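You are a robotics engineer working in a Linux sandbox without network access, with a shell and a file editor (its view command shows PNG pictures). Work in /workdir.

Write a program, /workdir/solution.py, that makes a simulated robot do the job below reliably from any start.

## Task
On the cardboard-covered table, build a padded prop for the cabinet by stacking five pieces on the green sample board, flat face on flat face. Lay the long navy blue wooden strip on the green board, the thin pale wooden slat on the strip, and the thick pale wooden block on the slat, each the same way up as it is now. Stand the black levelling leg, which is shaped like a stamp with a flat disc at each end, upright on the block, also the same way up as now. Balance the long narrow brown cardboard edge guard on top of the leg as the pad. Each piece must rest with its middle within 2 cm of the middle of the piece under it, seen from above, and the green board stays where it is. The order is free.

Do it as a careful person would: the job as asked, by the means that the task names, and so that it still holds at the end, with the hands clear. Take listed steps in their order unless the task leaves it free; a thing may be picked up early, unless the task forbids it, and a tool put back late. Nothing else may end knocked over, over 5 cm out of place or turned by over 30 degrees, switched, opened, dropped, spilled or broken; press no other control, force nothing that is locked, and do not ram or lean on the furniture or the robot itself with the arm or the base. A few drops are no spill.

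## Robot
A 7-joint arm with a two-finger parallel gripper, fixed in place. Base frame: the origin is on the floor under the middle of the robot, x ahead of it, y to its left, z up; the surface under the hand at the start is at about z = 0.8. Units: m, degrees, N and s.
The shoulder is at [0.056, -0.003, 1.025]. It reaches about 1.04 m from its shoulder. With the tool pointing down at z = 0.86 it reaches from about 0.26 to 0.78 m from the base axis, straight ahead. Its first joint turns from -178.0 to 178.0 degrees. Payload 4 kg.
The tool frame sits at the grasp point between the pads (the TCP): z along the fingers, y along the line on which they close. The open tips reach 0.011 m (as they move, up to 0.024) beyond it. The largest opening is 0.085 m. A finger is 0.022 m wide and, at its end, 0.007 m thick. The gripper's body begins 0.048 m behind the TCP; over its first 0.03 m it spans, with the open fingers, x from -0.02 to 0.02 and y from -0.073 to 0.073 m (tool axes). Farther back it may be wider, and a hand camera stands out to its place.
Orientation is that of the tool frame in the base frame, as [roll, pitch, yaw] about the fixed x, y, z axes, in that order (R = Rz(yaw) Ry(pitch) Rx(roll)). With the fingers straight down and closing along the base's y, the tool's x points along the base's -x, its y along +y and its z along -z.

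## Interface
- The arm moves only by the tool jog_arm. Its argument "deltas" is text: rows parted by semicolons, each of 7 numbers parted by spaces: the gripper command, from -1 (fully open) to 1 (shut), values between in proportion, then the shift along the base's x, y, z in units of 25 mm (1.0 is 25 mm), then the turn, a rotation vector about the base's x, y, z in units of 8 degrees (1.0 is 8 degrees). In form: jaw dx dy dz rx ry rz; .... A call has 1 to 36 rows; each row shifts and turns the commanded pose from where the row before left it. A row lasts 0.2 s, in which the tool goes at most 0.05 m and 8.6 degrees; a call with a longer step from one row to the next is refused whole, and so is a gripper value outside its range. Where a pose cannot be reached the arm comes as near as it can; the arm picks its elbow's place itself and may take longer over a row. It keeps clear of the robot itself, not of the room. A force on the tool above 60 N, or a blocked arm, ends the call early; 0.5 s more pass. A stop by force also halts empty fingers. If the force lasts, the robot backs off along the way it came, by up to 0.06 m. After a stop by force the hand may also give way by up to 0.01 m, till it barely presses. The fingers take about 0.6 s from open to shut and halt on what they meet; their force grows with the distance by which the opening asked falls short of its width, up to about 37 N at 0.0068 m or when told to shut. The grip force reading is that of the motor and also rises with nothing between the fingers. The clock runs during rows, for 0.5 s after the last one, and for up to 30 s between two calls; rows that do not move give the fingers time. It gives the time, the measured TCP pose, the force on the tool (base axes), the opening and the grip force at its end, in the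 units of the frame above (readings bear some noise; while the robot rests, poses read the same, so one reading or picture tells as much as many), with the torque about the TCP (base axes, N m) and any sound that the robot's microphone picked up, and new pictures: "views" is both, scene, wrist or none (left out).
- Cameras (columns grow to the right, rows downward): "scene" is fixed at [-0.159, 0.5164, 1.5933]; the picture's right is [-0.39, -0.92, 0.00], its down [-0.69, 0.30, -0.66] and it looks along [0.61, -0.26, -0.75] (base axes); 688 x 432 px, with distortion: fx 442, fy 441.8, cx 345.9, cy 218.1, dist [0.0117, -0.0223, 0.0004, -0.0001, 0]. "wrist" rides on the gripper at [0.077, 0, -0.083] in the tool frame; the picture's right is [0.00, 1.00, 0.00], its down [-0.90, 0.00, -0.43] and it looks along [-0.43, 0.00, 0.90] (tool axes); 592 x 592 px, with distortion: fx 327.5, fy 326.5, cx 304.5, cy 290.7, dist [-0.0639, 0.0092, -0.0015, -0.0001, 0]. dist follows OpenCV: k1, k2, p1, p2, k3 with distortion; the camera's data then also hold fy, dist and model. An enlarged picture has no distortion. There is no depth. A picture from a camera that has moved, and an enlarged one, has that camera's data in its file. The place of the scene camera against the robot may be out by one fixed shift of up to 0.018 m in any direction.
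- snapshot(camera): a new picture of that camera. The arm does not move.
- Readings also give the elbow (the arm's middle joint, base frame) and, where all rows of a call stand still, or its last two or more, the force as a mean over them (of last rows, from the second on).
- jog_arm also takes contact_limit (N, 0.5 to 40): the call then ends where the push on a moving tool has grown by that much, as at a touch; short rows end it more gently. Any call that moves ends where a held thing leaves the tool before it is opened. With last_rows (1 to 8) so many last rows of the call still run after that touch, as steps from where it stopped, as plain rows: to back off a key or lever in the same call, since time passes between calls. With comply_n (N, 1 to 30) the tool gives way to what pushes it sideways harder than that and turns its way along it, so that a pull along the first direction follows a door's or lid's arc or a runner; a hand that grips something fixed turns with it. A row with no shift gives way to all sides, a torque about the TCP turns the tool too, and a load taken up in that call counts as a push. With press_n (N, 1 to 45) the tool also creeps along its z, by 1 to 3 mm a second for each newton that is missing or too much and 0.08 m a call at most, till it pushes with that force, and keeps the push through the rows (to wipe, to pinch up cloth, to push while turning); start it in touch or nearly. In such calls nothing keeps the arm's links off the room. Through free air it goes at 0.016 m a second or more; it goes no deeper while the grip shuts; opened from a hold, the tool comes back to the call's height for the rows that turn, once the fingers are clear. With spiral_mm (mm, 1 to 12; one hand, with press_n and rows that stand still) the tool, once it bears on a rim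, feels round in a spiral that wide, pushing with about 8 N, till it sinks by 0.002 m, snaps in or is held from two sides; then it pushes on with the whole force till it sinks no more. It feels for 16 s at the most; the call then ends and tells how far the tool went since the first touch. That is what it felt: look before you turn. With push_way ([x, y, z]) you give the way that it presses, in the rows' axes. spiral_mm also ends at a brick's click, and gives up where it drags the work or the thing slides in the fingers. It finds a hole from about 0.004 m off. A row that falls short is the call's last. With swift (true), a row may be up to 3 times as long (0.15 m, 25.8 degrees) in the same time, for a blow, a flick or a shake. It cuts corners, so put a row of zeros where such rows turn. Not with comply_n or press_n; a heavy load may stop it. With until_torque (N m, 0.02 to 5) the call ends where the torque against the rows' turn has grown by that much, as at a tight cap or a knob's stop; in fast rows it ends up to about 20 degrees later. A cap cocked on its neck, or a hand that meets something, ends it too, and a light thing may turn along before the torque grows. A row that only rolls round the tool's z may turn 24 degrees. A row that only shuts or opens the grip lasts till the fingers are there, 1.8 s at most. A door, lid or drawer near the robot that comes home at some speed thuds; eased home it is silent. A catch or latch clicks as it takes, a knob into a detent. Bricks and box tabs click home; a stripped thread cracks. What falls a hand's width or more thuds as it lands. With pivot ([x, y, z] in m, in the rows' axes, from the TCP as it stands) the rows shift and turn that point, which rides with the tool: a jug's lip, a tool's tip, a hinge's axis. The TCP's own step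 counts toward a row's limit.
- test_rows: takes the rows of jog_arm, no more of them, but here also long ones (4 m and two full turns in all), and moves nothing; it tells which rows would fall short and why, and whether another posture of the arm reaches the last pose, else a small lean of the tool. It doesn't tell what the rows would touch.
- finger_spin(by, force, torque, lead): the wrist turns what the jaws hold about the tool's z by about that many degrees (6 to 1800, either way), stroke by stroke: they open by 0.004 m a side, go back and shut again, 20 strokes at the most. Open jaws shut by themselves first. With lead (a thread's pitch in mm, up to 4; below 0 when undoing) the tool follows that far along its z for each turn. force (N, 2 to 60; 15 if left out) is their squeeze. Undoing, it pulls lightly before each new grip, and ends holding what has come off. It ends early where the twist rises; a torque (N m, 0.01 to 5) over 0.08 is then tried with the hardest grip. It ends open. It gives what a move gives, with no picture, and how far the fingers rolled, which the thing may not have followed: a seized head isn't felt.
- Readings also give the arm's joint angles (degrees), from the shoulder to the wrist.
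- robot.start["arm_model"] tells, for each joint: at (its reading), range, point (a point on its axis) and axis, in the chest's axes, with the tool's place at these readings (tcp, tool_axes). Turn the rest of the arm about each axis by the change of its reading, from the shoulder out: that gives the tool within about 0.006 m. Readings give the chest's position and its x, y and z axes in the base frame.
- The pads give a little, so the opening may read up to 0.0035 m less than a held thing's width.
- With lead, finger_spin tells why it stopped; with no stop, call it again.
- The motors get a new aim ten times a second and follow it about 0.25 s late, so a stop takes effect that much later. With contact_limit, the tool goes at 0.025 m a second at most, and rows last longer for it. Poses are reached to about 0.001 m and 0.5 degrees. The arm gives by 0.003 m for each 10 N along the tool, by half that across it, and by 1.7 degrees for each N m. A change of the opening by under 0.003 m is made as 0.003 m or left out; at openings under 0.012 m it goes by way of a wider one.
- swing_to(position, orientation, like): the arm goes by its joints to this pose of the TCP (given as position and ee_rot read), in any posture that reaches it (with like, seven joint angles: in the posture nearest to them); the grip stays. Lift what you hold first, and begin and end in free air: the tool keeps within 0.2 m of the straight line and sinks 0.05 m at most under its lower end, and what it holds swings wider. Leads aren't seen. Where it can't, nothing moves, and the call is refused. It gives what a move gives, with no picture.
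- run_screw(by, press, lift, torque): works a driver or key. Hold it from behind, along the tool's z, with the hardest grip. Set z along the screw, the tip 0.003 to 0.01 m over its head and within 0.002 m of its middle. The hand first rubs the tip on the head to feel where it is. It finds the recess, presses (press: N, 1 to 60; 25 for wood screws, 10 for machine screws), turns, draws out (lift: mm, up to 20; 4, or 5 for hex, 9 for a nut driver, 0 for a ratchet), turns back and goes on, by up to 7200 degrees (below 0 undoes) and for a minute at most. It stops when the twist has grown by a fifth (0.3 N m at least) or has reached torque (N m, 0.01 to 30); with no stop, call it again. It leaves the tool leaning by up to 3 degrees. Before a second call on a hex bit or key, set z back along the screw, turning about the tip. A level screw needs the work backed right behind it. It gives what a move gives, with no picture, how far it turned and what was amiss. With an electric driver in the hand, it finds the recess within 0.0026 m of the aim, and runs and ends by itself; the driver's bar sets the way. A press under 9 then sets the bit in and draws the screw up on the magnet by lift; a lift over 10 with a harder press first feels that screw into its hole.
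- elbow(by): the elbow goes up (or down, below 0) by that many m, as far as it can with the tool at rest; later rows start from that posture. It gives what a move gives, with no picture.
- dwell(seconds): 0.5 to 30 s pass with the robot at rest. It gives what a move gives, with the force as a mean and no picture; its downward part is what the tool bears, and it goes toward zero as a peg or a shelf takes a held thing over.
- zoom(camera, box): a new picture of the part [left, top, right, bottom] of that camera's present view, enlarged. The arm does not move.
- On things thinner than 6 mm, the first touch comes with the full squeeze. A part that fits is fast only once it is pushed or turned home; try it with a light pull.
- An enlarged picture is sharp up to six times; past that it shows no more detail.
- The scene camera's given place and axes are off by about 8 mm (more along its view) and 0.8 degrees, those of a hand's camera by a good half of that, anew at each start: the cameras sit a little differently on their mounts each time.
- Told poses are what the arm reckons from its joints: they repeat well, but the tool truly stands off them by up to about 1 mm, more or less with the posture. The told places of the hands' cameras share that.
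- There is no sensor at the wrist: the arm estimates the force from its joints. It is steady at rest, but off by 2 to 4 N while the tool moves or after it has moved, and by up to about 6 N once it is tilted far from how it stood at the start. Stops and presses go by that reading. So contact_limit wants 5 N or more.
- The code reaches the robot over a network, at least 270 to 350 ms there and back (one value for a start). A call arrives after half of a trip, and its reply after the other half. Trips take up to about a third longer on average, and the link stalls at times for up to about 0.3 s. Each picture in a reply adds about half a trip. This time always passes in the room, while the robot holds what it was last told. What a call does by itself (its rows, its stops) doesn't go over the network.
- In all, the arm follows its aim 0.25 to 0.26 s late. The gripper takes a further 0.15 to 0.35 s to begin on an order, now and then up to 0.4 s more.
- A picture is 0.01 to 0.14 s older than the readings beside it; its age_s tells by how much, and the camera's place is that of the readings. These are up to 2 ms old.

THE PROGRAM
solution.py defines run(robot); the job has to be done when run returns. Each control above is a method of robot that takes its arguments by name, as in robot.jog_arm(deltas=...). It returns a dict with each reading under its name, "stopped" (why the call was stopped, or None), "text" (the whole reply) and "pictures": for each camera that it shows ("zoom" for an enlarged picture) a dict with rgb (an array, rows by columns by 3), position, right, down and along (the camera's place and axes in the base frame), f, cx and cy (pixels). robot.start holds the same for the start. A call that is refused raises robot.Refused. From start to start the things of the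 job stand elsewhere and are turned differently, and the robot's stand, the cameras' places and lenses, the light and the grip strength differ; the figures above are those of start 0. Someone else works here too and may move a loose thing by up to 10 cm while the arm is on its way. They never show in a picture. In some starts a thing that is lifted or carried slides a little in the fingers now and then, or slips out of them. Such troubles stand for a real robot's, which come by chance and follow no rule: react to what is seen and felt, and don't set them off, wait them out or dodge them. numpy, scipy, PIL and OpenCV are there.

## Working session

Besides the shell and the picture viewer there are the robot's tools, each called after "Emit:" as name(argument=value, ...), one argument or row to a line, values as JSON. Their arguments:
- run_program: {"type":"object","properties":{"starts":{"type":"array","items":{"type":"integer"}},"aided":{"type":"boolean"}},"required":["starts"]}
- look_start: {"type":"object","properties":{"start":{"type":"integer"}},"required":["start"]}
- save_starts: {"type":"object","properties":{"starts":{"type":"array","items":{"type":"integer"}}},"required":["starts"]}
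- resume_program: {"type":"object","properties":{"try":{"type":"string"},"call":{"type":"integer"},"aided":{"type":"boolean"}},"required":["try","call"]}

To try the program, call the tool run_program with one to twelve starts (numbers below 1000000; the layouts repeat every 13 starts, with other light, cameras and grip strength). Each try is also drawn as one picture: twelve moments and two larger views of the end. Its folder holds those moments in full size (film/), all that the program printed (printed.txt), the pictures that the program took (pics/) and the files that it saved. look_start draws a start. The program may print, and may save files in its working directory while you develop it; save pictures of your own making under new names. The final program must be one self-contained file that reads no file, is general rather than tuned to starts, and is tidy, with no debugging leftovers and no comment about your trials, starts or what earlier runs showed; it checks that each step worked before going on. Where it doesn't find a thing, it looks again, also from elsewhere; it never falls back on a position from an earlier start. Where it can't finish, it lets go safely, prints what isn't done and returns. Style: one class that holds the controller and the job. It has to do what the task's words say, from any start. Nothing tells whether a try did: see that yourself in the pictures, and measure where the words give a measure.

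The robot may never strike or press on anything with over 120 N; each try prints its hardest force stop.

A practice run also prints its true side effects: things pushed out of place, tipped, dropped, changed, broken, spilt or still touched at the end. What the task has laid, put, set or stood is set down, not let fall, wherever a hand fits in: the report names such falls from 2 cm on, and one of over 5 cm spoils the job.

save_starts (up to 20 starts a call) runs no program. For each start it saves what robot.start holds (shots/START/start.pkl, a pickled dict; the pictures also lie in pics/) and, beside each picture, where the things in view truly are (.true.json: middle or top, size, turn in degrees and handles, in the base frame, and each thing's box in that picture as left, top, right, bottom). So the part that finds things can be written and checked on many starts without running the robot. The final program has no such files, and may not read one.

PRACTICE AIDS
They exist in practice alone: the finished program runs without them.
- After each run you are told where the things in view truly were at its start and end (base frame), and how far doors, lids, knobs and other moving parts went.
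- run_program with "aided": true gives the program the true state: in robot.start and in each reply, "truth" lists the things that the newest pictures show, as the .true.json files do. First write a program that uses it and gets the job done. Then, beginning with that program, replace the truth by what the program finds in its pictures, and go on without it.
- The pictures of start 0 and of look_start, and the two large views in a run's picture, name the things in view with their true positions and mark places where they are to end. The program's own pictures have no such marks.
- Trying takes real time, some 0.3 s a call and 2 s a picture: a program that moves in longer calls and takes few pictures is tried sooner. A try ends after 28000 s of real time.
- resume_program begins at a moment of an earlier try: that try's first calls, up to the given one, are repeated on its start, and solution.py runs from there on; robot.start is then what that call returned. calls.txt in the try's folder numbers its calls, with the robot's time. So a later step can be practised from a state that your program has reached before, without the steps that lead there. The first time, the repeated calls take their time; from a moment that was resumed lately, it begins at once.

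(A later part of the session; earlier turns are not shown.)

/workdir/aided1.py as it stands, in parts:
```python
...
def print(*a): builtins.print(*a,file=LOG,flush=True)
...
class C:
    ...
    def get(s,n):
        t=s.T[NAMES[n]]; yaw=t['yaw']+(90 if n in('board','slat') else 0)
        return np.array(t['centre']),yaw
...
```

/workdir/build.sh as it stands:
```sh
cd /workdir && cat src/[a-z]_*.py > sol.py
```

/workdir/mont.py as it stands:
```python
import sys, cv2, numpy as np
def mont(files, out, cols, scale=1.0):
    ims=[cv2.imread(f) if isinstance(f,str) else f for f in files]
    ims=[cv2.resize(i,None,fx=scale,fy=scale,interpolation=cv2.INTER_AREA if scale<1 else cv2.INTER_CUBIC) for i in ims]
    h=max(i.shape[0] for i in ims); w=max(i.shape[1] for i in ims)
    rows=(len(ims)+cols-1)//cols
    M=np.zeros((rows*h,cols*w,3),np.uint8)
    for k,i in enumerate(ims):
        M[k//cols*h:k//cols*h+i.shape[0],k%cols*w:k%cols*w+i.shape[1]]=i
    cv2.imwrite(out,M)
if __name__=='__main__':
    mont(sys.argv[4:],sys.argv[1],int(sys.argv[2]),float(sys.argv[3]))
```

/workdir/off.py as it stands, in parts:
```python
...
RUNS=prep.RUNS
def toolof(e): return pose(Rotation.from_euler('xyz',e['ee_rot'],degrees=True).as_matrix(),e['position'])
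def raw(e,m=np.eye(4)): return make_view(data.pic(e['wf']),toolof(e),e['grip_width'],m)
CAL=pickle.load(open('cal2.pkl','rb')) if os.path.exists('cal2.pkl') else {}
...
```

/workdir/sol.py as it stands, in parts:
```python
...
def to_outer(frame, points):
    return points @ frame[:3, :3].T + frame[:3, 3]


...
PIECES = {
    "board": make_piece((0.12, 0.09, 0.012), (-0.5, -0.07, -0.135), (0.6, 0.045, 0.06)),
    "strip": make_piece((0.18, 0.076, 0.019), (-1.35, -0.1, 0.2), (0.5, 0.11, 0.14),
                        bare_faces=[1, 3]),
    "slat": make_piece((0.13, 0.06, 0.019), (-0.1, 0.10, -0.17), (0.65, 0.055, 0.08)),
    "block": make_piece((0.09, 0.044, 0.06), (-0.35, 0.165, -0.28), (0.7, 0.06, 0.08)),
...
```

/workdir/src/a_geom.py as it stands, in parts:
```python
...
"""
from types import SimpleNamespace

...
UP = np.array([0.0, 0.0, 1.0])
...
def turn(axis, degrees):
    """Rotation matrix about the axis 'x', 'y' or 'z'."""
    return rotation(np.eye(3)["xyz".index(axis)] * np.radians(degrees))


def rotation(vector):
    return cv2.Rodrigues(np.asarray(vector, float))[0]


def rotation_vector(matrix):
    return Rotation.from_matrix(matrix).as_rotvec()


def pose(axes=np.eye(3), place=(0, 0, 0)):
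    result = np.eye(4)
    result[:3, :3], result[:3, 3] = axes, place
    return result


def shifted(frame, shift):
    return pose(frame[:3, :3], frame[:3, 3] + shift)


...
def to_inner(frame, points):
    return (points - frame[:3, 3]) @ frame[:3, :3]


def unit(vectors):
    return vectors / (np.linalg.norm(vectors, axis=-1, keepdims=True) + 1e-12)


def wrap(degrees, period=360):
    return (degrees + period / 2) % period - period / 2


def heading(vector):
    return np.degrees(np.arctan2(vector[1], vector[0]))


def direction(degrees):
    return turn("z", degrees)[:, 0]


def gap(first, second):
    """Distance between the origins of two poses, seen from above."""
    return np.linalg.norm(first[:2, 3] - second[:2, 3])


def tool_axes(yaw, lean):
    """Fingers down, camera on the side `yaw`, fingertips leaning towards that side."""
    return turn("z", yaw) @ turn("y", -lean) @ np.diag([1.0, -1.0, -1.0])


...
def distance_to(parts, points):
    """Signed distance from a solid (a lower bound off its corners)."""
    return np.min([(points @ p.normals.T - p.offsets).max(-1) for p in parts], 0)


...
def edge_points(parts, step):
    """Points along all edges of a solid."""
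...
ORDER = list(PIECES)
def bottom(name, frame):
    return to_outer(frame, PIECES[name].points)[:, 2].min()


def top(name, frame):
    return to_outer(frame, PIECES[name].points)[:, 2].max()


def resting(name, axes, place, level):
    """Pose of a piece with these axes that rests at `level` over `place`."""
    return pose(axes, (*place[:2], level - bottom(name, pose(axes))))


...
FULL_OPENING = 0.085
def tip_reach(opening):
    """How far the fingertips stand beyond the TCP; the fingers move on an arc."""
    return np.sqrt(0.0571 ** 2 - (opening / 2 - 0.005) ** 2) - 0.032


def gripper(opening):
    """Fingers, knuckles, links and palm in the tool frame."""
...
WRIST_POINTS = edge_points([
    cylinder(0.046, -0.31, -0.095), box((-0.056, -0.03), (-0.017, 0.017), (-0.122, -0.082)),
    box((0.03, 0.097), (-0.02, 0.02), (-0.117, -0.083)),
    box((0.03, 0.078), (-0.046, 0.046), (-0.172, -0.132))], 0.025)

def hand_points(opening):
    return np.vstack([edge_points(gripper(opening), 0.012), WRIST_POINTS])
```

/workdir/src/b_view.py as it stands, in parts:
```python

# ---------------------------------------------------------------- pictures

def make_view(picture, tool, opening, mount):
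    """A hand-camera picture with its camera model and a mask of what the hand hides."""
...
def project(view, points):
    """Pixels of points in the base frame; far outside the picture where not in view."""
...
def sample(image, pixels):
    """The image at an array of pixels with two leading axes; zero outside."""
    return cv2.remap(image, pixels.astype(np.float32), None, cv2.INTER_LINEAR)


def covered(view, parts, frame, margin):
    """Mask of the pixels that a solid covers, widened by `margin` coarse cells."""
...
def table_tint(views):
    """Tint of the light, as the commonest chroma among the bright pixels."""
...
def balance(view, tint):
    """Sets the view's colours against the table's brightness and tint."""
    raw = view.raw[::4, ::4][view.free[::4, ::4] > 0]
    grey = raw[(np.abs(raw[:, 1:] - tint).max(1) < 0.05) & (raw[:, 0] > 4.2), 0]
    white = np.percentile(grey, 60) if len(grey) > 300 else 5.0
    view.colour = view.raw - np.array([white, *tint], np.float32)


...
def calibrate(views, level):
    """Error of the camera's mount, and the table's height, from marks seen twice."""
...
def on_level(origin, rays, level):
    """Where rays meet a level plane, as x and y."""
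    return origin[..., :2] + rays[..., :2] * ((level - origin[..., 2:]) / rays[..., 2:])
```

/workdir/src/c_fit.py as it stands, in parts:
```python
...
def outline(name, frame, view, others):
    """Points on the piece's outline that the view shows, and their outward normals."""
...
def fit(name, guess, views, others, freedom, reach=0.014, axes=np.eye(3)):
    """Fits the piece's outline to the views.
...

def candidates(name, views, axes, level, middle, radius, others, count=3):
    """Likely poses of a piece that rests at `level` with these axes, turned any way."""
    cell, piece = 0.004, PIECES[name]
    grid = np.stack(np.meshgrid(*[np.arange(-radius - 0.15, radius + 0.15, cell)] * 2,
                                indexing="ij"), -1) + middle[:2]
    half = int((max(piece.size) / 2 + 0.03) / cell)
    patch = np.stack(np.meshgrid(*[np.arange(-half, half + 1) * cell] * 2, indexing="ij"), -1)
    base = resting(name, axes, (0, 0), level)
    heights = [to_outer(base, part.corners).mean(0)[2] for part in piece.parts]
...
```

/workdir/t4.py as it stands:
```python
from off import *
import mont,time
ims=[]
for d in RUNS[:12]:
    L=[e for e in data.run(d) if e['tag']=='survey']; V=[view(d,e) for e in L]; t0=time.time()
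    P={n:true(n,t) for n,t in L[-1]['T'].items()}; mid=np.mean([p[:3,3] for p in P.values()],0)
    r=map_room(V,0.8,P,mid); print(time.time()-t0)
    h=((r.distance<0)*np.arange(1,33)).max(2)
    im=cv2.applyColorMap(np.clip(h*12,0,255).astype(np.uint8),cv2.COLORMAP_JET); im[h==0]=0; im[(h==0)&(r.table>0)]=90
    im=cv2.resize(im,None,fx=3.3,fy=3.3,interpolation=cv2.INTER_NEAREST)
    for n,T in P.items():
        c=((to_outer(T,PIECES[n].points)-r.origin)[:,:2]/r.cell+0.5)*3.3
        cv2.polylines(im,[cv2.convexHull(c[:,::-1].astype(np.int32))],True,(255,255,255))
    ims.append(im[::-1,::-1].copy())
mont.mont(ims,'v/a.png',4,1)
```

View /workdir/v/a.png

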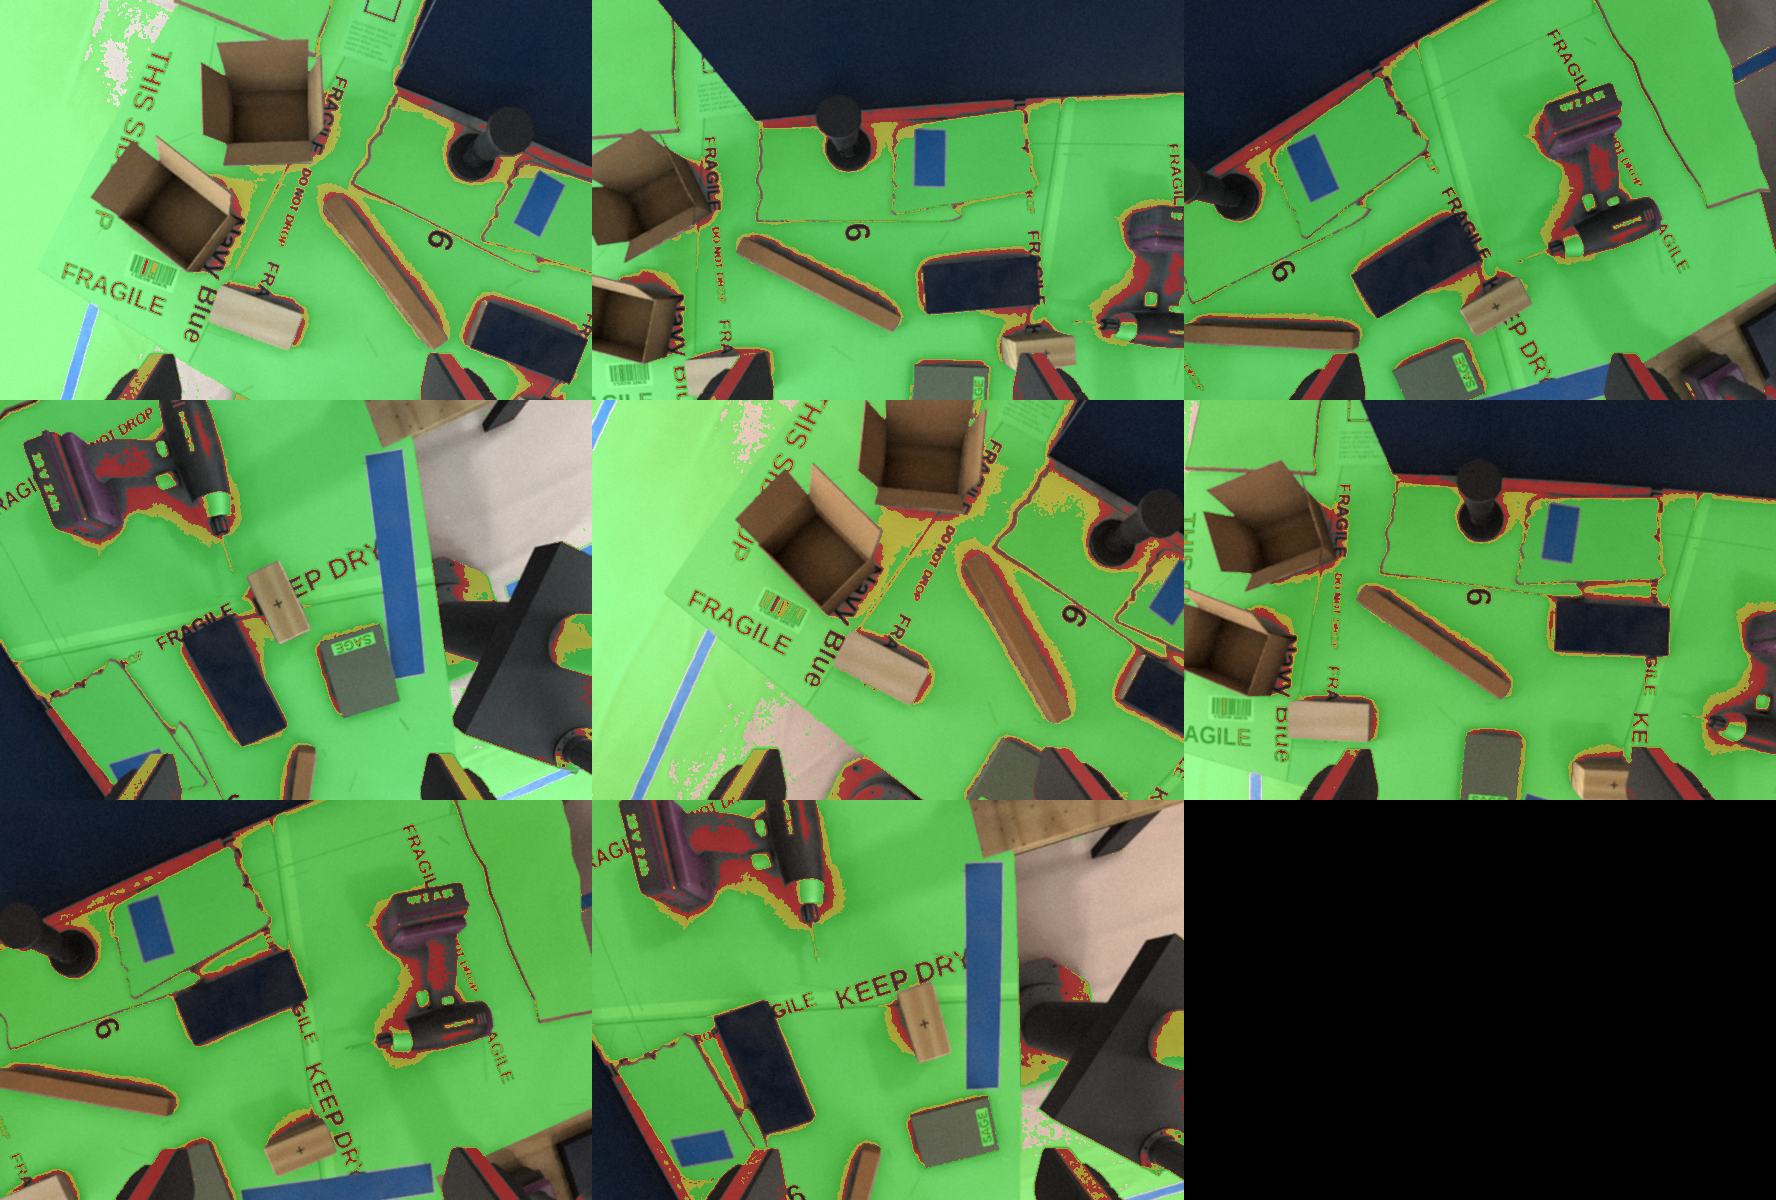

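```bash
cd /workdir && cat > src/d_room.py <<'E'

# ---------------------------------------------------------------- the room

def map_room(views, level, pieces):
    """Distance from the other things on the table, and from marks and steps in its cover.

    A cell is empty if some view sees flat cardboard, tape or floor through it. What is
    left counts where it rises from the table, with a little room for overhanging flaps.
    """
    cell, shape = 0.01, (140, 140, 32)
    places = np.vstack([to_outer(frame, PIECES[name].points) for name, frame in pieces.items()])
    origin = np.r_[places.mean(0)[:2] - 0.7, level + cell]
    cells = np.moveaxis(np.indices(shape), 0, -1) * cell + origin
    empty, filled, marked = (np.zeros(shape, bool) for _ in range(3))
    for view in views:
        light, red, blue = cv2.split(view.colour)
        cardboard = (light > -0.65) & (np.abs(red - 0.01) < 0.07) & (np.abs(blue + 0.02) < 0.085)
        tape = (light > -0.95) & (red < -0.3) & (blue > 0.2)
        floor = (light > -0.4) & (blue > -0.12)
        patches, _ = ndimage.label(ndimage.binary_opening(cardboard | tape | floor))
        flat = (patches > 0) & (np.bincount(patches.ravel()) > 800)[patches]
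        known = view.free.copy()
        for name, frame in pieces.items():
            known *= 1 - covered(view, PIECES[name].parts, frame, 3)
        pixels = project(view, cells.reshape(shape[0], -1, 3))
        for verdict, mask in ((empty, flat), (filled, ~flat),
                              (marked, ndimage.binary_dilation(~flat, iterations=2))):
            verdict |= (sample(known * mask, pixels) > 0.9).reshape(shape)
    rising = np.logical_and.accumulate(~empty, axis=2) & filled[:, :, :1]
    rising &= rising[:, :, 1:2] & (np.linalg.norm(cells[..., :2], axis=-1) > 0.33)
    rising = ndimage.binary_opening(rising, np.ones((2, 2, 1)))
    flaps = ndimage.binary_dilation(rising & rising[:, :, 4:5], np.ones((3, 3, 1)))
    solid = rising | (flaps & filled & ~empty)
    return SimpleNamespace(
        origin=origin, cell=cell, area=cv2.convexHull(places[:, :2].astype(np.float32)),
        distance=(ndimage.distance_transform_edt(~solid) - 0.5) * cell,
        plain=ndimage.distance_transform_edt(~marked[:, :, 0]) * cell)


def room_distance(room, points):
    cells = (points - room.origin) / room.cell
    above = np.maximum(cells[:, 2] - room.distance.shape[2] + 1, 0) * room.cell
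    return ndimage.map_coordinates(room.distance, cells.T, order=1, mode="nearest") + above

E
sh build.sh; sed -i 's/map_room(V,0.8,P,mid)/map_room(V,0.8,P)/; s/im\[(h==0)&(r.table>0)\]=90/im[h==0]=np.clip(r.plain[h==0]*3000,0,160)[:,None]/' t4.py; sed -i 's/RUNS\[:12\]/RUNS[:12:2]+RUNS[1:4:2]/' t4.py; python3 t4.py | tail -1; grep -h -A1 " at strip\| at slat" runs/005_start*/trace.txt | grep -v '^--' | cut -c1-200 | awk 'NR%2==1{a=$2" "$3; s=$0; sub(/.*\] /,"",s)} NR%2==0{print a,$0}' | head -30; grep -h "left the tool" runs/00[45]*/trace.txt | cut -c1-75
```

```text
0.5484018325805664
at strip       err [-0.0003 -0.0015  0.0001]
at slat       err [-0.0008 -0.0001  0.0011]
at strip       err [-0.0004 -0.0005  0.0001]
at slat       err [-0.001   0.0002 -0.0004]
at strip       err [0.     0.0002 0.0005]
at slat       err [-0.0004  0.0003  0.0011]
at strip       err [-0.0009 -0.0009  0.0002]
at slat       err [ 0.0002 -0.0002  0.0001]
at strip       err [0.0007 0.0001 0.0004]
at slat       err [ 0.0006  0.     -0.0001]
at strip       err [ 0.001  -0.0016 -0.0006]
at slat       err [-0.0001  0.0002  0.0002]
at strip       err [-0.0016  0.001  -0.0001]
at slat       err [-0.0002 -0.0007  0.0009]
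at strip       err [-0.0003 -0.0006 -0.0005]
at slat       err [-0.001  -0.0013  0.0016]
at strip       err [-0.0004 -0.001  -0.0004]
at slat       err [ 0.0009 -0.0001 -0.0003]
at strip       err [0.0009 0.     0.0003]
at slat       err [ 0.0007  0.0007 -0.0001]
at strip       err [-0.0002 -0.001   0.0003]
at slat       err [-0.001  -0.0005  0.0004]
at strip       err [0.     0.001  0.0004]
at slat       err [ 0.0005 -0.0009 -0.0002]
62 carry leg 146.7 [0.4829, 0.5718, 1.0404] [-179.9, -31.8, 52.6] J [36.3, 
16 lift2 block 36.0 [0.6179, 0.2143, 0.9649] [-179.9, -0.2, -45.1] J [35.7,
89 lift2 leg 207.0 [0.555, 0.5916, 1.0148] [179.8, -32.0, 50.4] J [43.9, 45
101 lift leg 234.0 [0.5633, 0.601, 0.9345] [180.0, -32.0, 49.9] J [44.7, 50
114 lift leg 262.4 [0.5663, 0.6068, 0.9356] [-179.9, -32.1, 49.7] J [45.4, 
61 lift2 leg 149.6 [0.5928, 0.5737, 0.9349] [-179.6, -31.7, 47.0] J [49.2, 
15 lift block 36.6 [0.6992, -0.0031, 0.8851] [-179.8, -0.2, -44.9] J [18.4,
89 lift2 leg 203.6 [0.6181, 0.3997, 1.0419] [179.9, -31.7, 35.6] J [33.0, 3
```

View /workdir/v/a.png

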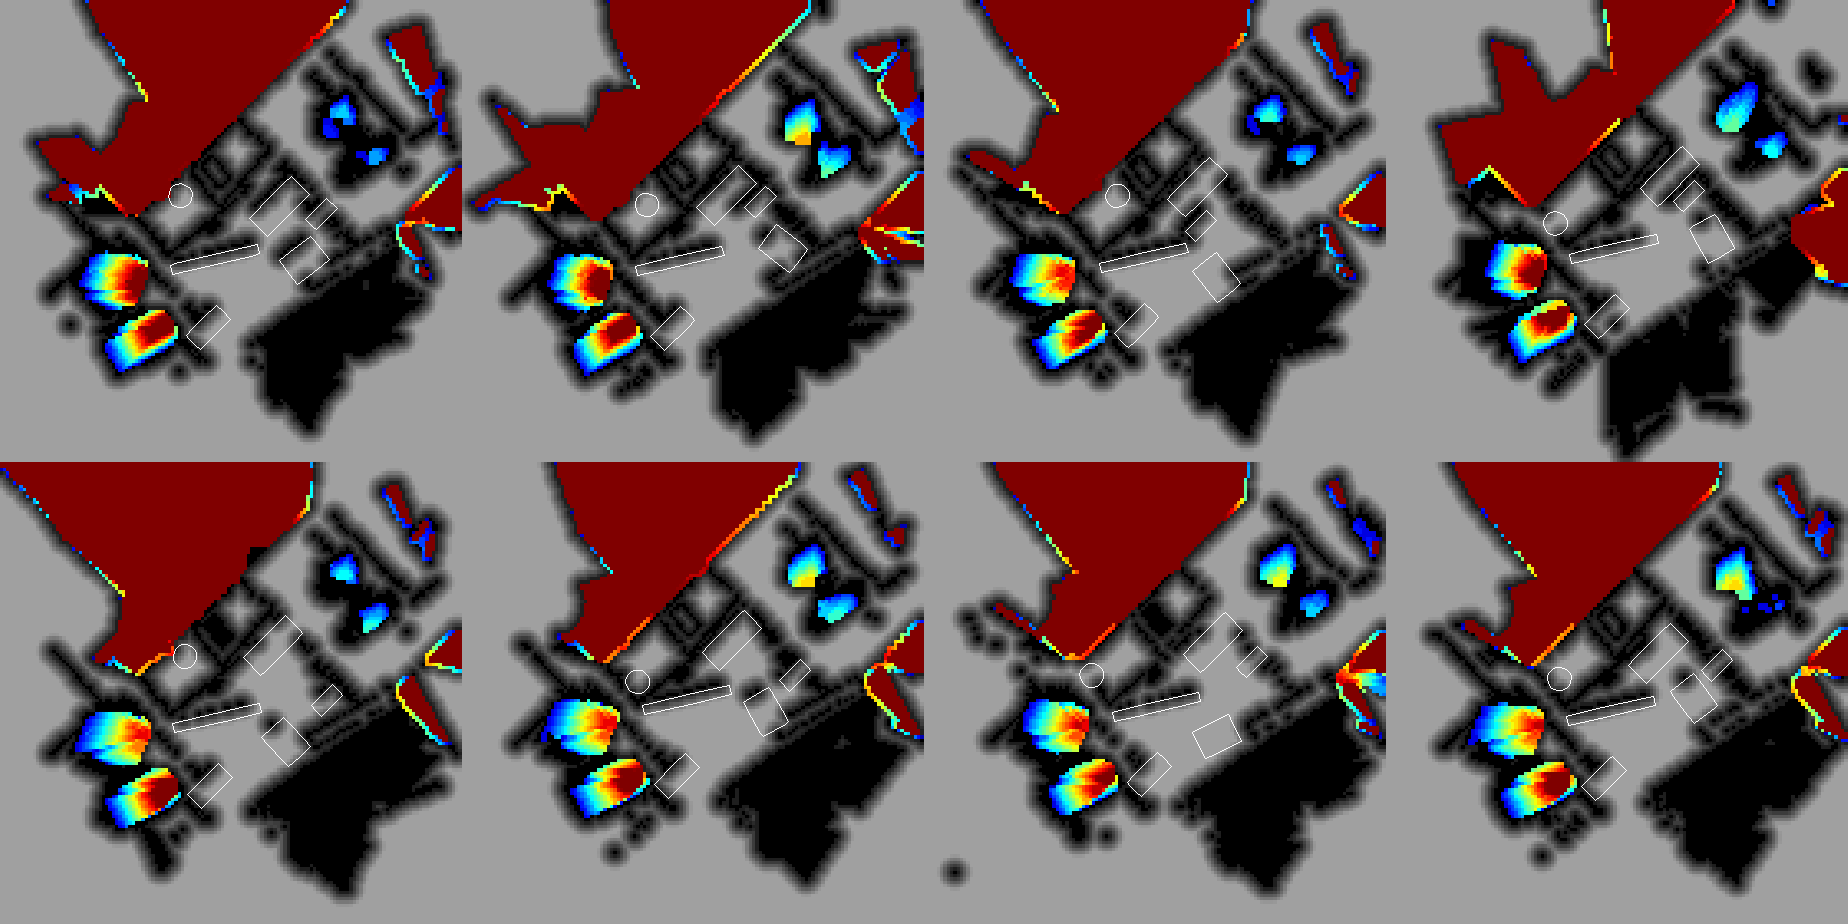

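```bash
cd /workdir && python3 - <<'E'
s=open('src/a_geom.py').read()
a=s.index('def hand_points'); s=s[:a]+'''@lru_cache
def hand_points(opening):
    """Points on the fingertips, and on the rest of the hand."""
    points = np.vstack([edge_points(gripper(opening), 0.012), WRIST_POINTS])
    tips = points[:, 2] > tip_reach(opening) - 0.03
    return points[tips], points[~tips]


def backed(tool, distance):
    return shifted(tool, -distance * tool[:3, 2])


def grips(name, frame):
    """Ways to hold a piece: the tool's pose, the width between the pads, and a cost."""
    middle, options = frame[:3, 3], []
    if name == "leg":
        axis = frame[:3, 2]
        if axis[2] > 0.7:
            ways = [(direction(heading(middle) + a), abs(a) / 45) for a in range(-75, 76, 15)]
            leans = [(66, 0), (58, 0), (74, 0)]
        else:
            ways = [(-UP, 0)]
            leans = [(lean, flip) for lean in (58, 66, 74, 80, 92, 104, 116) for flip in (0, 180)]
        for (way, cost), (lean, flip) in product(ways, leans):
            across = unit(np.cross(axis, way))
            axes = np.c_[np.cross(across, axis), across, axis] @ tool_axes(0, lean) @ turn("z", flip)
            options.append((backed(pose(axes, middle + 0.016 * axis), 0.006), 0.04,
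                            cost + abs(lean - 66) / 20))
        return options
    size, upright = PIECES[name].size, np.abs(frame[2, :3]).argmax()
    down = -np.sign(frame[2, upright]) * frame[:3, upright]
    best_lean = 36 if name == "guard" else 0  # so that the camera sees the guard's far end
    for closing, sign, lean in product(range(3), (1, -1), (0, 12, 24, 36, 45, -15, -30, -45)):
        if closing == upright or size[closing] > FULL_OPENING - 0.006:
            continue
        across = sign * frame[:3, closing]
        axes = np.c_[np.cross(across, down), across, down] @ turn("y", lean)
        cos, corner = np.cos(np.radians(lean)), 0.011 * abs(np.sin(np.radians(lean)))
        depth = min((size[upright] / 2 - 0.003 - corner) / cos,
                    0.034 - (size[upright] / 2 + corner / 2) / cos)
        options.append((backed(pose(axes, middle), tip_reach(size[closing]) - depth),
                        size[closing], abs(lean - best_lean) / 18))
    return options

'''
s=s.replace('from types import','from functools import lru_cache\nfrom itertools import product\nfrom types import')
s=s.replace('''def tool_axes(''','''def between(start, end, shares):
    """Poses on the straight way from one pose to another."""
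    swing = rotation_vector(end[:3, :3] @ start[:3, :3].T)
    return [pose(rotation(s * swing) @ start[:3, :3], start[:3, 3] + s * (end - start)[:3, 3])
            for s in shares]


def path(start, end, step, ease=False):
    """Poses from `start` (left out) to `end`, at most `step` and 7.5 degrees apart."""
    angle = np.degrees(np.linalg.norm(rotation_vector(end[:3, :3] @ start[:3, :3].T)))
    length = max(np.linalg.norm((end - start)[:3, 3]) / step, angle / 7.5)
    count = int(length * (1.5 if ease else 1)) + 1
    shares = np.arange(1, count + 1) / count
    return between(start, end, shares ** 2 * (3 - 2 * shares) if ease else shares)


def tool_axes(''')
open('src/a_geom.py','w').write(s)
E
cat > src/e_arm.py <<'E'

# ---------------------------------------------------------------- the arm

def make_arm(start):
    model = start["arm_model"]
    chest = pose(np.array(start["chest axes"]).T, start["chest position"])
    return SimpleNamespace(
        at=np.radians(model["at"]), limits=np.radians(model["range"]),
        pivots=to_outer(chest, np.array(model["point"])),
        axes=unit(np.array(model["axis"])) @ chest[:3, :3].T,
        tool=chest @ pose(np.array(model["tool_axes"]).T, model["tcp"]))


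def forward(arm, joints):
    """The tool's pose, and each joint's pivot and axis."""
    turned, shift = np.eye(3), np.zeros(3)
    pivots, axes = np.empty((7, 3)), np.empty((7, 3))
    for i in range(7):
        pivots[i], axes[i] = turned @ arm.pivots[i] + shift, turned @ arm.axes[i]
        turned = turned @ rotation(arm.axes[i] * (joints[i] - arm.at[i]))
        shift = pivots[i] - turned @ arm.pivots[i]
    return pose(turned, shift) @ arm.tool, pivots, axes


def solve(arm, joints, tool, rounds, hold_swivel=False):
    """Joint angles that reach the pose by the least motion, or None."""
    for _ in range(rounds):
        now, pivots, axes = forward(arm, joints)
        miss = np.r_[(tool - now)[:3, 3], 0.3 * cv2.Rodrigues(tool[:3, :3] @ now[:3, :3].T)[0][:, 0]]
        if np.linalg.norm(miss) < 0.001:
            return joints
        slopes = np.c_[np.cross(axes, now[:3, 3] - pivots), 0.3 * axes].T
        slopes[:, 2] *= not hold_swivel
        step = slopes.T @ np.linalg.solve(slopes @ slopes.T + 1e-4 * np.eye(6), miss)
        joints = joints + step * min(1, 0.3 / np.abs(step).max())
    return None


def slack(arm, joints):
    """Degrees to the nearest joint limit, or to a straight elbow or wrist."""
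    room = np.r_[joints - arm.limits[:, 0], arm.limits[:, 1] - joints]
    return np.degrees(min(room.min(), joints[3] - 0.2, abs(joints[5]) + 0.1))


def posture(arm, tool):
    """Joint angles for a pose with the elbow up and the forearm little twisted, or None."""
    bearing = heading(backed(tool, 0.3)[:3, 3] - arm.pivots[0])
    roll = wrap(heading(tool[:3, 1]) + 90 - bearing)
    options = []
    for bend in (60, -40):
        joints = solve(arm, np.radians([bearing, 15, 0, 95, 0, bend, roll]), tool, 40, True)
        if joints is not None:
            joints = np.radians(wrap(np.degrees(joints)))
            if slack(arm, joints) > 3:
                options.append(joints)
    return min(options, key=lambda joints: abs(joints[4]), default=None)

E
cat > src/f_job.py <<'E'

# ---------------------------------------------------------------- the job

class PropBuilder:
    """Drives the robot and builds the stack. A step that fails raises RuntimeError."""

    HOVER = 0.1  # the hand comes to a grip, and leaves it, along its own axis from this far
    # Views round the table: bearing, radius, height, yaw against the bearing, lean.
    SWEEP = [(0, 0.42, 1.18, 150, -5), (20, 0.46, 1.18, 90, 10), (25, 0.5, 1.2, 0, 22),
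             (0, 0.5, 1.22, 0, 25), (-25, 0.5, 1.2, 0, 22), (-20, 0.46, 1.18, -90, 10)]

    def __init__(self, robot):
        self.robot = robot
        self.reading = robot.start
        self.arm = make_arm(robot.start)
        self.jaw = -1.0
        self.mount, self.tint, self.level = np.eye(4), np.zeros(2), 0.8
        self.bearing = None  # of the middle of the work
        self.room = None
        self.at = {}  # pose of each piece, as last seen
        self.held = None  # name, width, pose in the tool's frame and origin of the held piece

    # ---- moving

    @property
    def tool(self):
        axes = Rotation.from_euler("xyz", self.reading["ee_rot"], degrees=True).as_matrix()
        return pose(axes, self.reading["position"])

    def jog(self, poses, look=False, **options):
        """Runs through the poses, one a row; tells whether a stop cut that short."""
        rows = []
        for a, b in zip([self.tool] + poses, poses):
            swing = np.degrees(rotation_vector(b[:3, :3] @ a[:3, :3].T))
            rows.append(" ".join(f"{v:.4f}" for v in (self.jaw, *(b - a)[:3, 3] / 0.025, *swing / 8)))
        while rows:
            batch, rows = rows[:36], rows[36:]
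            if look and not rows:
                options["views"] = "wrist"
            self.reading = self.robot.jog_arm(deltas=";".join(batch), **options)
            self.check_hold()
            if self.reading["stopped"]:
                return True
        return False

    def move(self, target, look=False):
        """Goes straight to a pose through free air; with `look`, returns the view there."""
        if self.jog(path(self.tool, target, 0.04, ease=True) + [target], look):
            raise RuntimeError(f"the arm was stopped: {self.reading['stopped']}")
        if np.linalg.norm((self.tool - target)[:3, 3]) > 0.012:
            raise RuntimeError("the arm fell short of its aim")
        return self.view() if look else None

    def set_opening(self, opening, look=False):
        self.jaw = float(np.clip(1 - 2 * opening / FULL_OPENING, -1, 1))
        self.jog([self.tool] * 2, look)

    def check_hold(self):
        if self.held and self.reading["grip_width"] < self.held.width - 0.01 or (
                self.held and "left the tool" in (self.reading["stopped"] or "")):
            name, self.held = self.held.name, None
            del self.at[name]
            raise RuntimeError(f"the {name} slipped out of the fingers")

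    def polar(self, bearing, radius, height):
        return np.r_[self.arm.pivots[0, :2] + radius * direction(bearing)[:2], height]

    def bearing_of(self, place):
        """Bearing and radius of a place, from the arm's first joint."""
        offset = place[:2] - self.arm.pivots[0, :2]
        return heading(offset), np.linalg.norm(offset)

    def staging(self, tool):
        """The pose high over the table from which the hand comes down to `tool`."""
        bearing, radius = self.bearing_of(tool[:3, 3])
        if tool[2, 2] > -0.6:
            return pose(tool[:3, :3], self.polar(bearing, np.clip(radius, 0.45, 0.55), 1.13))
        wrist_out = -0.31 * tool[:3, 2] @ direction(bearing)
        return pose(tool[:3, :3], self.polar(
            bearing, np.clip(radius, 0.38, 0.47 - max(wrist_out, 0)), 1.16))

    def rise(self):
        """Draws the hand up from between the things on the table."""
        if self.tool[2, 3] < 1.12:
            self.jog(path(self.tool, self.staging(self.tool), 0.04, ease=True))

    def swing(self, target):
        """Goes to a pose high over the table, into the posture with the elbow up."""
        self.rise()
        joints = posture(self.arm, target)
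        if joints is not None:
            try:
                self.reading = self.robot.swing_to(
                    position=target[:3, 3].tolist(), like=np.degrees(joints).tolist(),
                    orientation=Rotation.from_matrix(target[:3, :3]).as_euler("xyz", True).tolist())
                return
            except self.robot.Refused:
                pass
        self.move(target)

    # ---- looking

    def view(self, reading=None):
        reading = reading or self.reading
        axes = Rotation.from_euler("xyz", reading["ee_rot"], degrees=True).as_matrix()
        view = make_view(reading["pictures"]["wrist"], pose(axes, reading["position"]),
                         reading["grip_width"], self.mount)
        balance(view, self.tint)
        return view

    def tour(self, stations):
        """Takes a picture at each station and returns the readings."""
        poses = [pose(tool_axes(bearing + yaw, lean), self.polar(bearing, radius, height))
                 for bearing, radius, height, yaw, lean in stations]
        self.swing(poses[0])
        self.jaw = -1.0
        readings = []
        for target in poses:
            if not self.jog(path(self.tool, target, 0.045, ease=True) + [target] * 2, look=True):
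                readings.append(self.reading)
        return readings

    def sweep(self, bearing):
        return self.tour([(bearing + station[0], *station[1:]) for station in self.SWEEP])

    def survey(self):
        """Calibrates the hand camera, finds all pieces and maps what else is on the table."""
        scene = self.robot.start["pictures"]["scene"]
        aim, _ = self.bearing_of(on_level(scene["position"], scene["along"], self.level))
        self.bearing, readings = aim, []
        for offset in (50, -50, 100, -100, 0):
            latest = self.sweep(self.bearing)
            readings += latest
            views = [self.view(reading) for reading in readings]
            calibration = calibrate(views[-12:], self.level)
            if calibration:
                self.mount, self.level = calibration
                self.tint = table_tint(views)
                views = [self.view(reading) for reading in readings]
                self.review(views[-len(latest):])
            swept, self.bearing = self.bearing, aim + offset
            if len(self.at) > 1:
                self.bearing, _ = self.bearing_of(np.mean([f[:3, 3] for f in self.at.values()], 0))
            if len(self.at) == len(ORDER) and abs(wrap(self.bearing - swept)) < 15:
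                break
            if len(self.at) < len(ORDER) and abs(wrap(self.bearing - swept)) < 10:
                self.bearing += offset / 3
        self.require_all()
        self.room = map_room(views, self.level, self.at)

    def take_stock(self, place):
        """Looks at a place from three sides, and farther afield if a piece is missing."""
        bearing, radius = self.bearing_of(place)
        station = np.clip(radius - 0.12, 0.37, 0.5)
        lean = np.clip(np.degrees(np.arctan2(radius - station - 0.06, 0.45)) + 14, 5, 32)
        readings = self.tour([(bearing + a, station, 1.19, -a, lean) for a in (20, 0, -20)])
        self.review([self.view(reading) for reading in readings])
        for offset in (0, 30, -30):
            if len(self.at) < len(ORDER):
                self.review([self.view(reading) for reading in self.sweep(self.bearing + offset)])
        self.require_all()

    def require_all(self):
        missing = [name for name in ORDER if name not in self.at]
        if missing:
            raise LookupError("not found: " + ", ".join(missing))

    def others(self, *names):
        return {name: frame for name, frame in self.at.items() if name not in names}

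    def measure(self, name, guess, views, height=0.0015, tilt=0.4, reach=0.014):
        """Fits a piece that is at rest."""
        spin = 0.01 if name == "leg" and guess[2, 2] > 0.7 else 20
        return fit(name, guess, views, self.others(name), (0.05, 0.05, height, tilt, tilt, spin), reach)

    def review(self, views):
        """Measures the pieces again, from the top down, and searches for those that moved."""
        doubted = {}
        for name in sorted(self.at, key=lambda name: -self.at[name][2, 3]):
            found = self.measure(name, self.at[name], views)
            if found.match > 0.65 and found.support > 3:
                self.at[name] = found.frame
            elif found.visible > 6 and not self.load_on(name):
                doubted[name] = self.at.pop(name)
        for name in ORDER * 2:
            if name not in self.at:
                self.search(name, views, [doubted[name]] if name in doubted else [])

    def search(self, name, views, guesses):
        """Looks for a piece on the table and on the others, upright or fallen over."""
        stances = [np.eye(3)] + {"leg": [turn("y", 93.6)],
                                 "block": [turn("x", 90), turn("y", 90)]}.get(name, [])
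        middle = self.polar(self.bearing, 0.55, 0)
        floors = [(self.level + 0.002, middle, 0.6)]
        floors += [(top(other, frame), frame[:3, 3], 0.08) for other, frame in self.at.items()
                   if ORDER.index(other) < ORDER.index(name)]
        fits = [self.measure(name, guess, views, 0.003) for guess in guesses]
        for axes, floor in product(stances, floors):
            for guess in candidates(name, views, axes, *floor):
                guesses.append(guess)
                fits.append(self.measure(name, guess, views, 0.003))
            if any(found.match > 0.8 and self.plausible(name, found) for found in fits):
                break
        else:
            fits += [self.measure(name, guess, views, 0.02, 12, 0.025) for guess in guesses]
        fits = [found for found in fits if self.plausible(name, found)]
        if fits:
            self.at[name] = max(fits, key=lambda found: found.match).frame

    def plausible(self, name, found):
        """A good fit that sinks neither into the table nor into another piece."""
        points = to_outer(found.frame, PIECES[name].points)
        return (found.match > 0.62 and found.support > 5 and points[:, 2].min() > self.level - 0.008
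                and self.piece_distance(points, self.others(name)) > -0.006)

    # ---- what lies where

    @staticmethod
    def piece_distance(points, pieces):
        return min((distance_to(PIECES[name].parts, to_inner(frame, points)).min()
                    for name, frame in pieces.items()), default=1.0)

    def load_on(self, name):
        """The pieces that lie on this one, and on those."""
        load = []
        for other, frame in self.others(name).items():
            if frame[2, 3] > self.at[name][2, 3] + 0.008 and self.piece_distance(
                    to_outer(frame, PIECES[other].points), {name: self.at[name]}) < 0.005:
                load += [other] + self.load_on(other)
        return load

    def seated(self, name, tolerance):
        """Whether a piece lies flat and centred on the one that belongs under it."""
        below = ORDER[ORDER.index(name) - 1]
        if name not in self.at or below not in self.at:
            return False
        frame = self.at[name]
        return (gap(frame, self.at[below]) < tolerance and frame[2, 2] > 0.995
                and abs(bottom(name, frame) - top(below, self.at[below])) < 0.008)

    def next_piece(self):
        """The lowest piece that is not in its place; one that bears others gets more leeway."""
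        for name in ORDER[1:]:
            if not self.seated(name, 0.016 if self.load_on(name) else 0.01):
                return name
        return None

    # ---- planning

    def clearance(self, tool, opening, pieces, floor, leeway):
        """Least distance of the hand from anything; fingertips may come close to `floor`."""
        tips, body = (to_outer(tool, points) for points in hand_points(opening))
        higher = {name: frame for name, frame in pieces.items() if top(name, frame) > floor + 0.003}
        return min(self.piece_distance(tips, higher), self.piece_distance(body, pieces),
                   room_distance(self.room, np.vstack([tips, body])).min() + leeway,
                   body[:, 2].min() - self.level, tips[:, 2].min() - self.level + 0.03)

    def follow(self, joints, poses, pieces):
        """Traces poses with the arm model: the last joint angles and a cost, or None."""
        least = 90
        for tool in poses:
            joints = solve(self.arm, joints, tool, 6)
            if joints is None:
                return None
            least = min(least, slack(self.arm, joints))
            pivots = forward(self.arm, joints)[1]
            forearm = np.linspace(pivots[3], pivots[5], 6)
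            if least < 4 or min(self.piece_distance(forearm, pieces),
                                pivots[5, 2] - self.level) < 0.08:
                return None
        return joints, 3 * max(0, 1 - least / 22) ** 2

    @staticmethod
    def crowding(distance):
        """Cost of passing something at this distance."""
        return 4 * max(0, 1 - distance / 0.03) ** 2 if distance > 0.005 else np.inf

    def plan_picks(self, name, pieces, leeway):
        """The grips that the hand can reach without touching anything else."""
        frame, picks = self.at[name], []
        for tool, width, cost in grips(name, frame):
            opening = FULL_OPENING if name == "leg" else min(FULL_OPENING, width + 0.026)
            hover, staging = backed(tool, self.HOVER), self.staging(tool)
            poses = path(staging, hover, 0.04) + path(hover, tool, 0.025)
            joints = posture(self.arm, staging)
            traced = joints is not None and self.follow(joints, poses, pieces)
            if traced:
                cost += traced[1] + self.crowding(min(
                    self.clearance(p, opening, pieces, bottom(name, frame), leeway) for p in poses))
                if np.isfinite(cost):
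                    picks.append(SimpleNamespace(
                        grip=np.linalg.inv(frame) @ tool, width=width, opening=opening,
                        staging=staging, joints=traced[0], cost=cost))
        return sorted(picks, key=lambda pick: pick.cost)

    def plan_carry(self, name, pick, target, pieces, leeway):
        """The lowest clear way from a grip to a target: the TCP's height and a cost, or None."""
        start, end = self.at[name] @ pick.grip, target @ pick.grip
        load = to_inner(pick.grip, PIECES[name].points)
        for lift in (0.03, 0.05, 0.075, 0.1, 0.135, 0.18, 0.24):
            height = max(start[2, 3], end[2, 3]) + lift
            lifted, above = (shifted(p, UP * (height - p[2, 3])) for p in (start, end))
            across = path(lifted, above, 0.03)
            points = np.vstack([to_outer(p, load) for p in across])
            if min(self.piece_distance(points, pieces), points[:, 2].min() - self.level,
                   room_distance(self.room, points).min() + leeway + 0.012) < 0.022:
                continue
            poses = path(start, lifted, 0.03) + across + path(above, end, 0.03)
            floor = max(bottom(name, self.at[name]), bottom(name, target))
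            if min(self.clearance(p, pick.width, pieces, floor, leeway) for p in poses) < 0.005:
                continue
            traced = self.follow(pick.joints, poses + path(end, backed(end, self.HOVER), 0.03), pieces)
            return traced and (height, traced[1] + 5 * lift)
        return None

    def plan(self, name, targets, pieces, leeway=0.005):
        """The best grip, target and way between them, among these other pieces, or None."""
        options = []
        for pick, (target, cost) in product(self.plan_picks(name, pieces, leeway)[:10], targets):
            start, end = self.at[name] @ pick.grip, target @ pick.grip
            wrist = np.linalg.norm(backed(end, 0.31)[:3, 3] - self.arm.pivots[1])
            if 0.27 < wrist < 0.72 and end[2, 2] < -0.1:
                turning = np.linalg.norm(rotation_vector(end[:3, :3] @ start[:3, :3].T))
                options.append((pick.cost + cost + 0.25 * turning + 20 * max(0, 0.36 - wrist),
                                pick, target))
        best = None
        for cost, pick, target in sorted(options, key=lambda option: option[0])[:120]:
            if best and cost + 0.3 > best.cost:
                break
            cost += self.crowding(min(
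                self.clearance(backed(target @ pick.grip, back), pick.opening, pieces,
                               bottom(name, target), leeway) for back in (0, 0.05, self.HOVER)))
            carry = cost < (best.cost if best else np.inf) and self.plan_carry(
                name, pick, target, pieces, leeway)
            if carry and not (best and best.cost < cost + carry[1]):
                best = SimpleNamespace(pick=pick, target=target, height=carry[0], cost=cost + carry[1])
        return best

    def finger_room(self, name, frame, pieces):
        """How far a piece at this pose stays from lying pieces, and from where the fingers
        will have to go to pick them up, seen from above."""
        least = 1.0
        for other, place in pieces.items():
            points = PIECES[other].points
            if ORDER.index(other) > ORDER.index(name) and other != "leg":
                reach = PIECES[other].size[1] / 2 + 0.04
                points = np.vstack([points, [(x, y, 0) for x in (-0.015, 0.015) for y in (-reach, reach)]])
            points = to_outer(place, points)
            points[:, 2] = frame[2, 3]
            least = min(least, self.piece_distance(points, {name: frame}))
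        return least

    def stack_targets(self, name, pieces):
        """Poses on top of the stack, those in line with the piece below first."""
        rank = ORDER.index(name)
        below = self.at[ORDER[rank - 1]]
        loose = {other: frame for other, frame in pieces.items() if ORDER.index(other) > rank}
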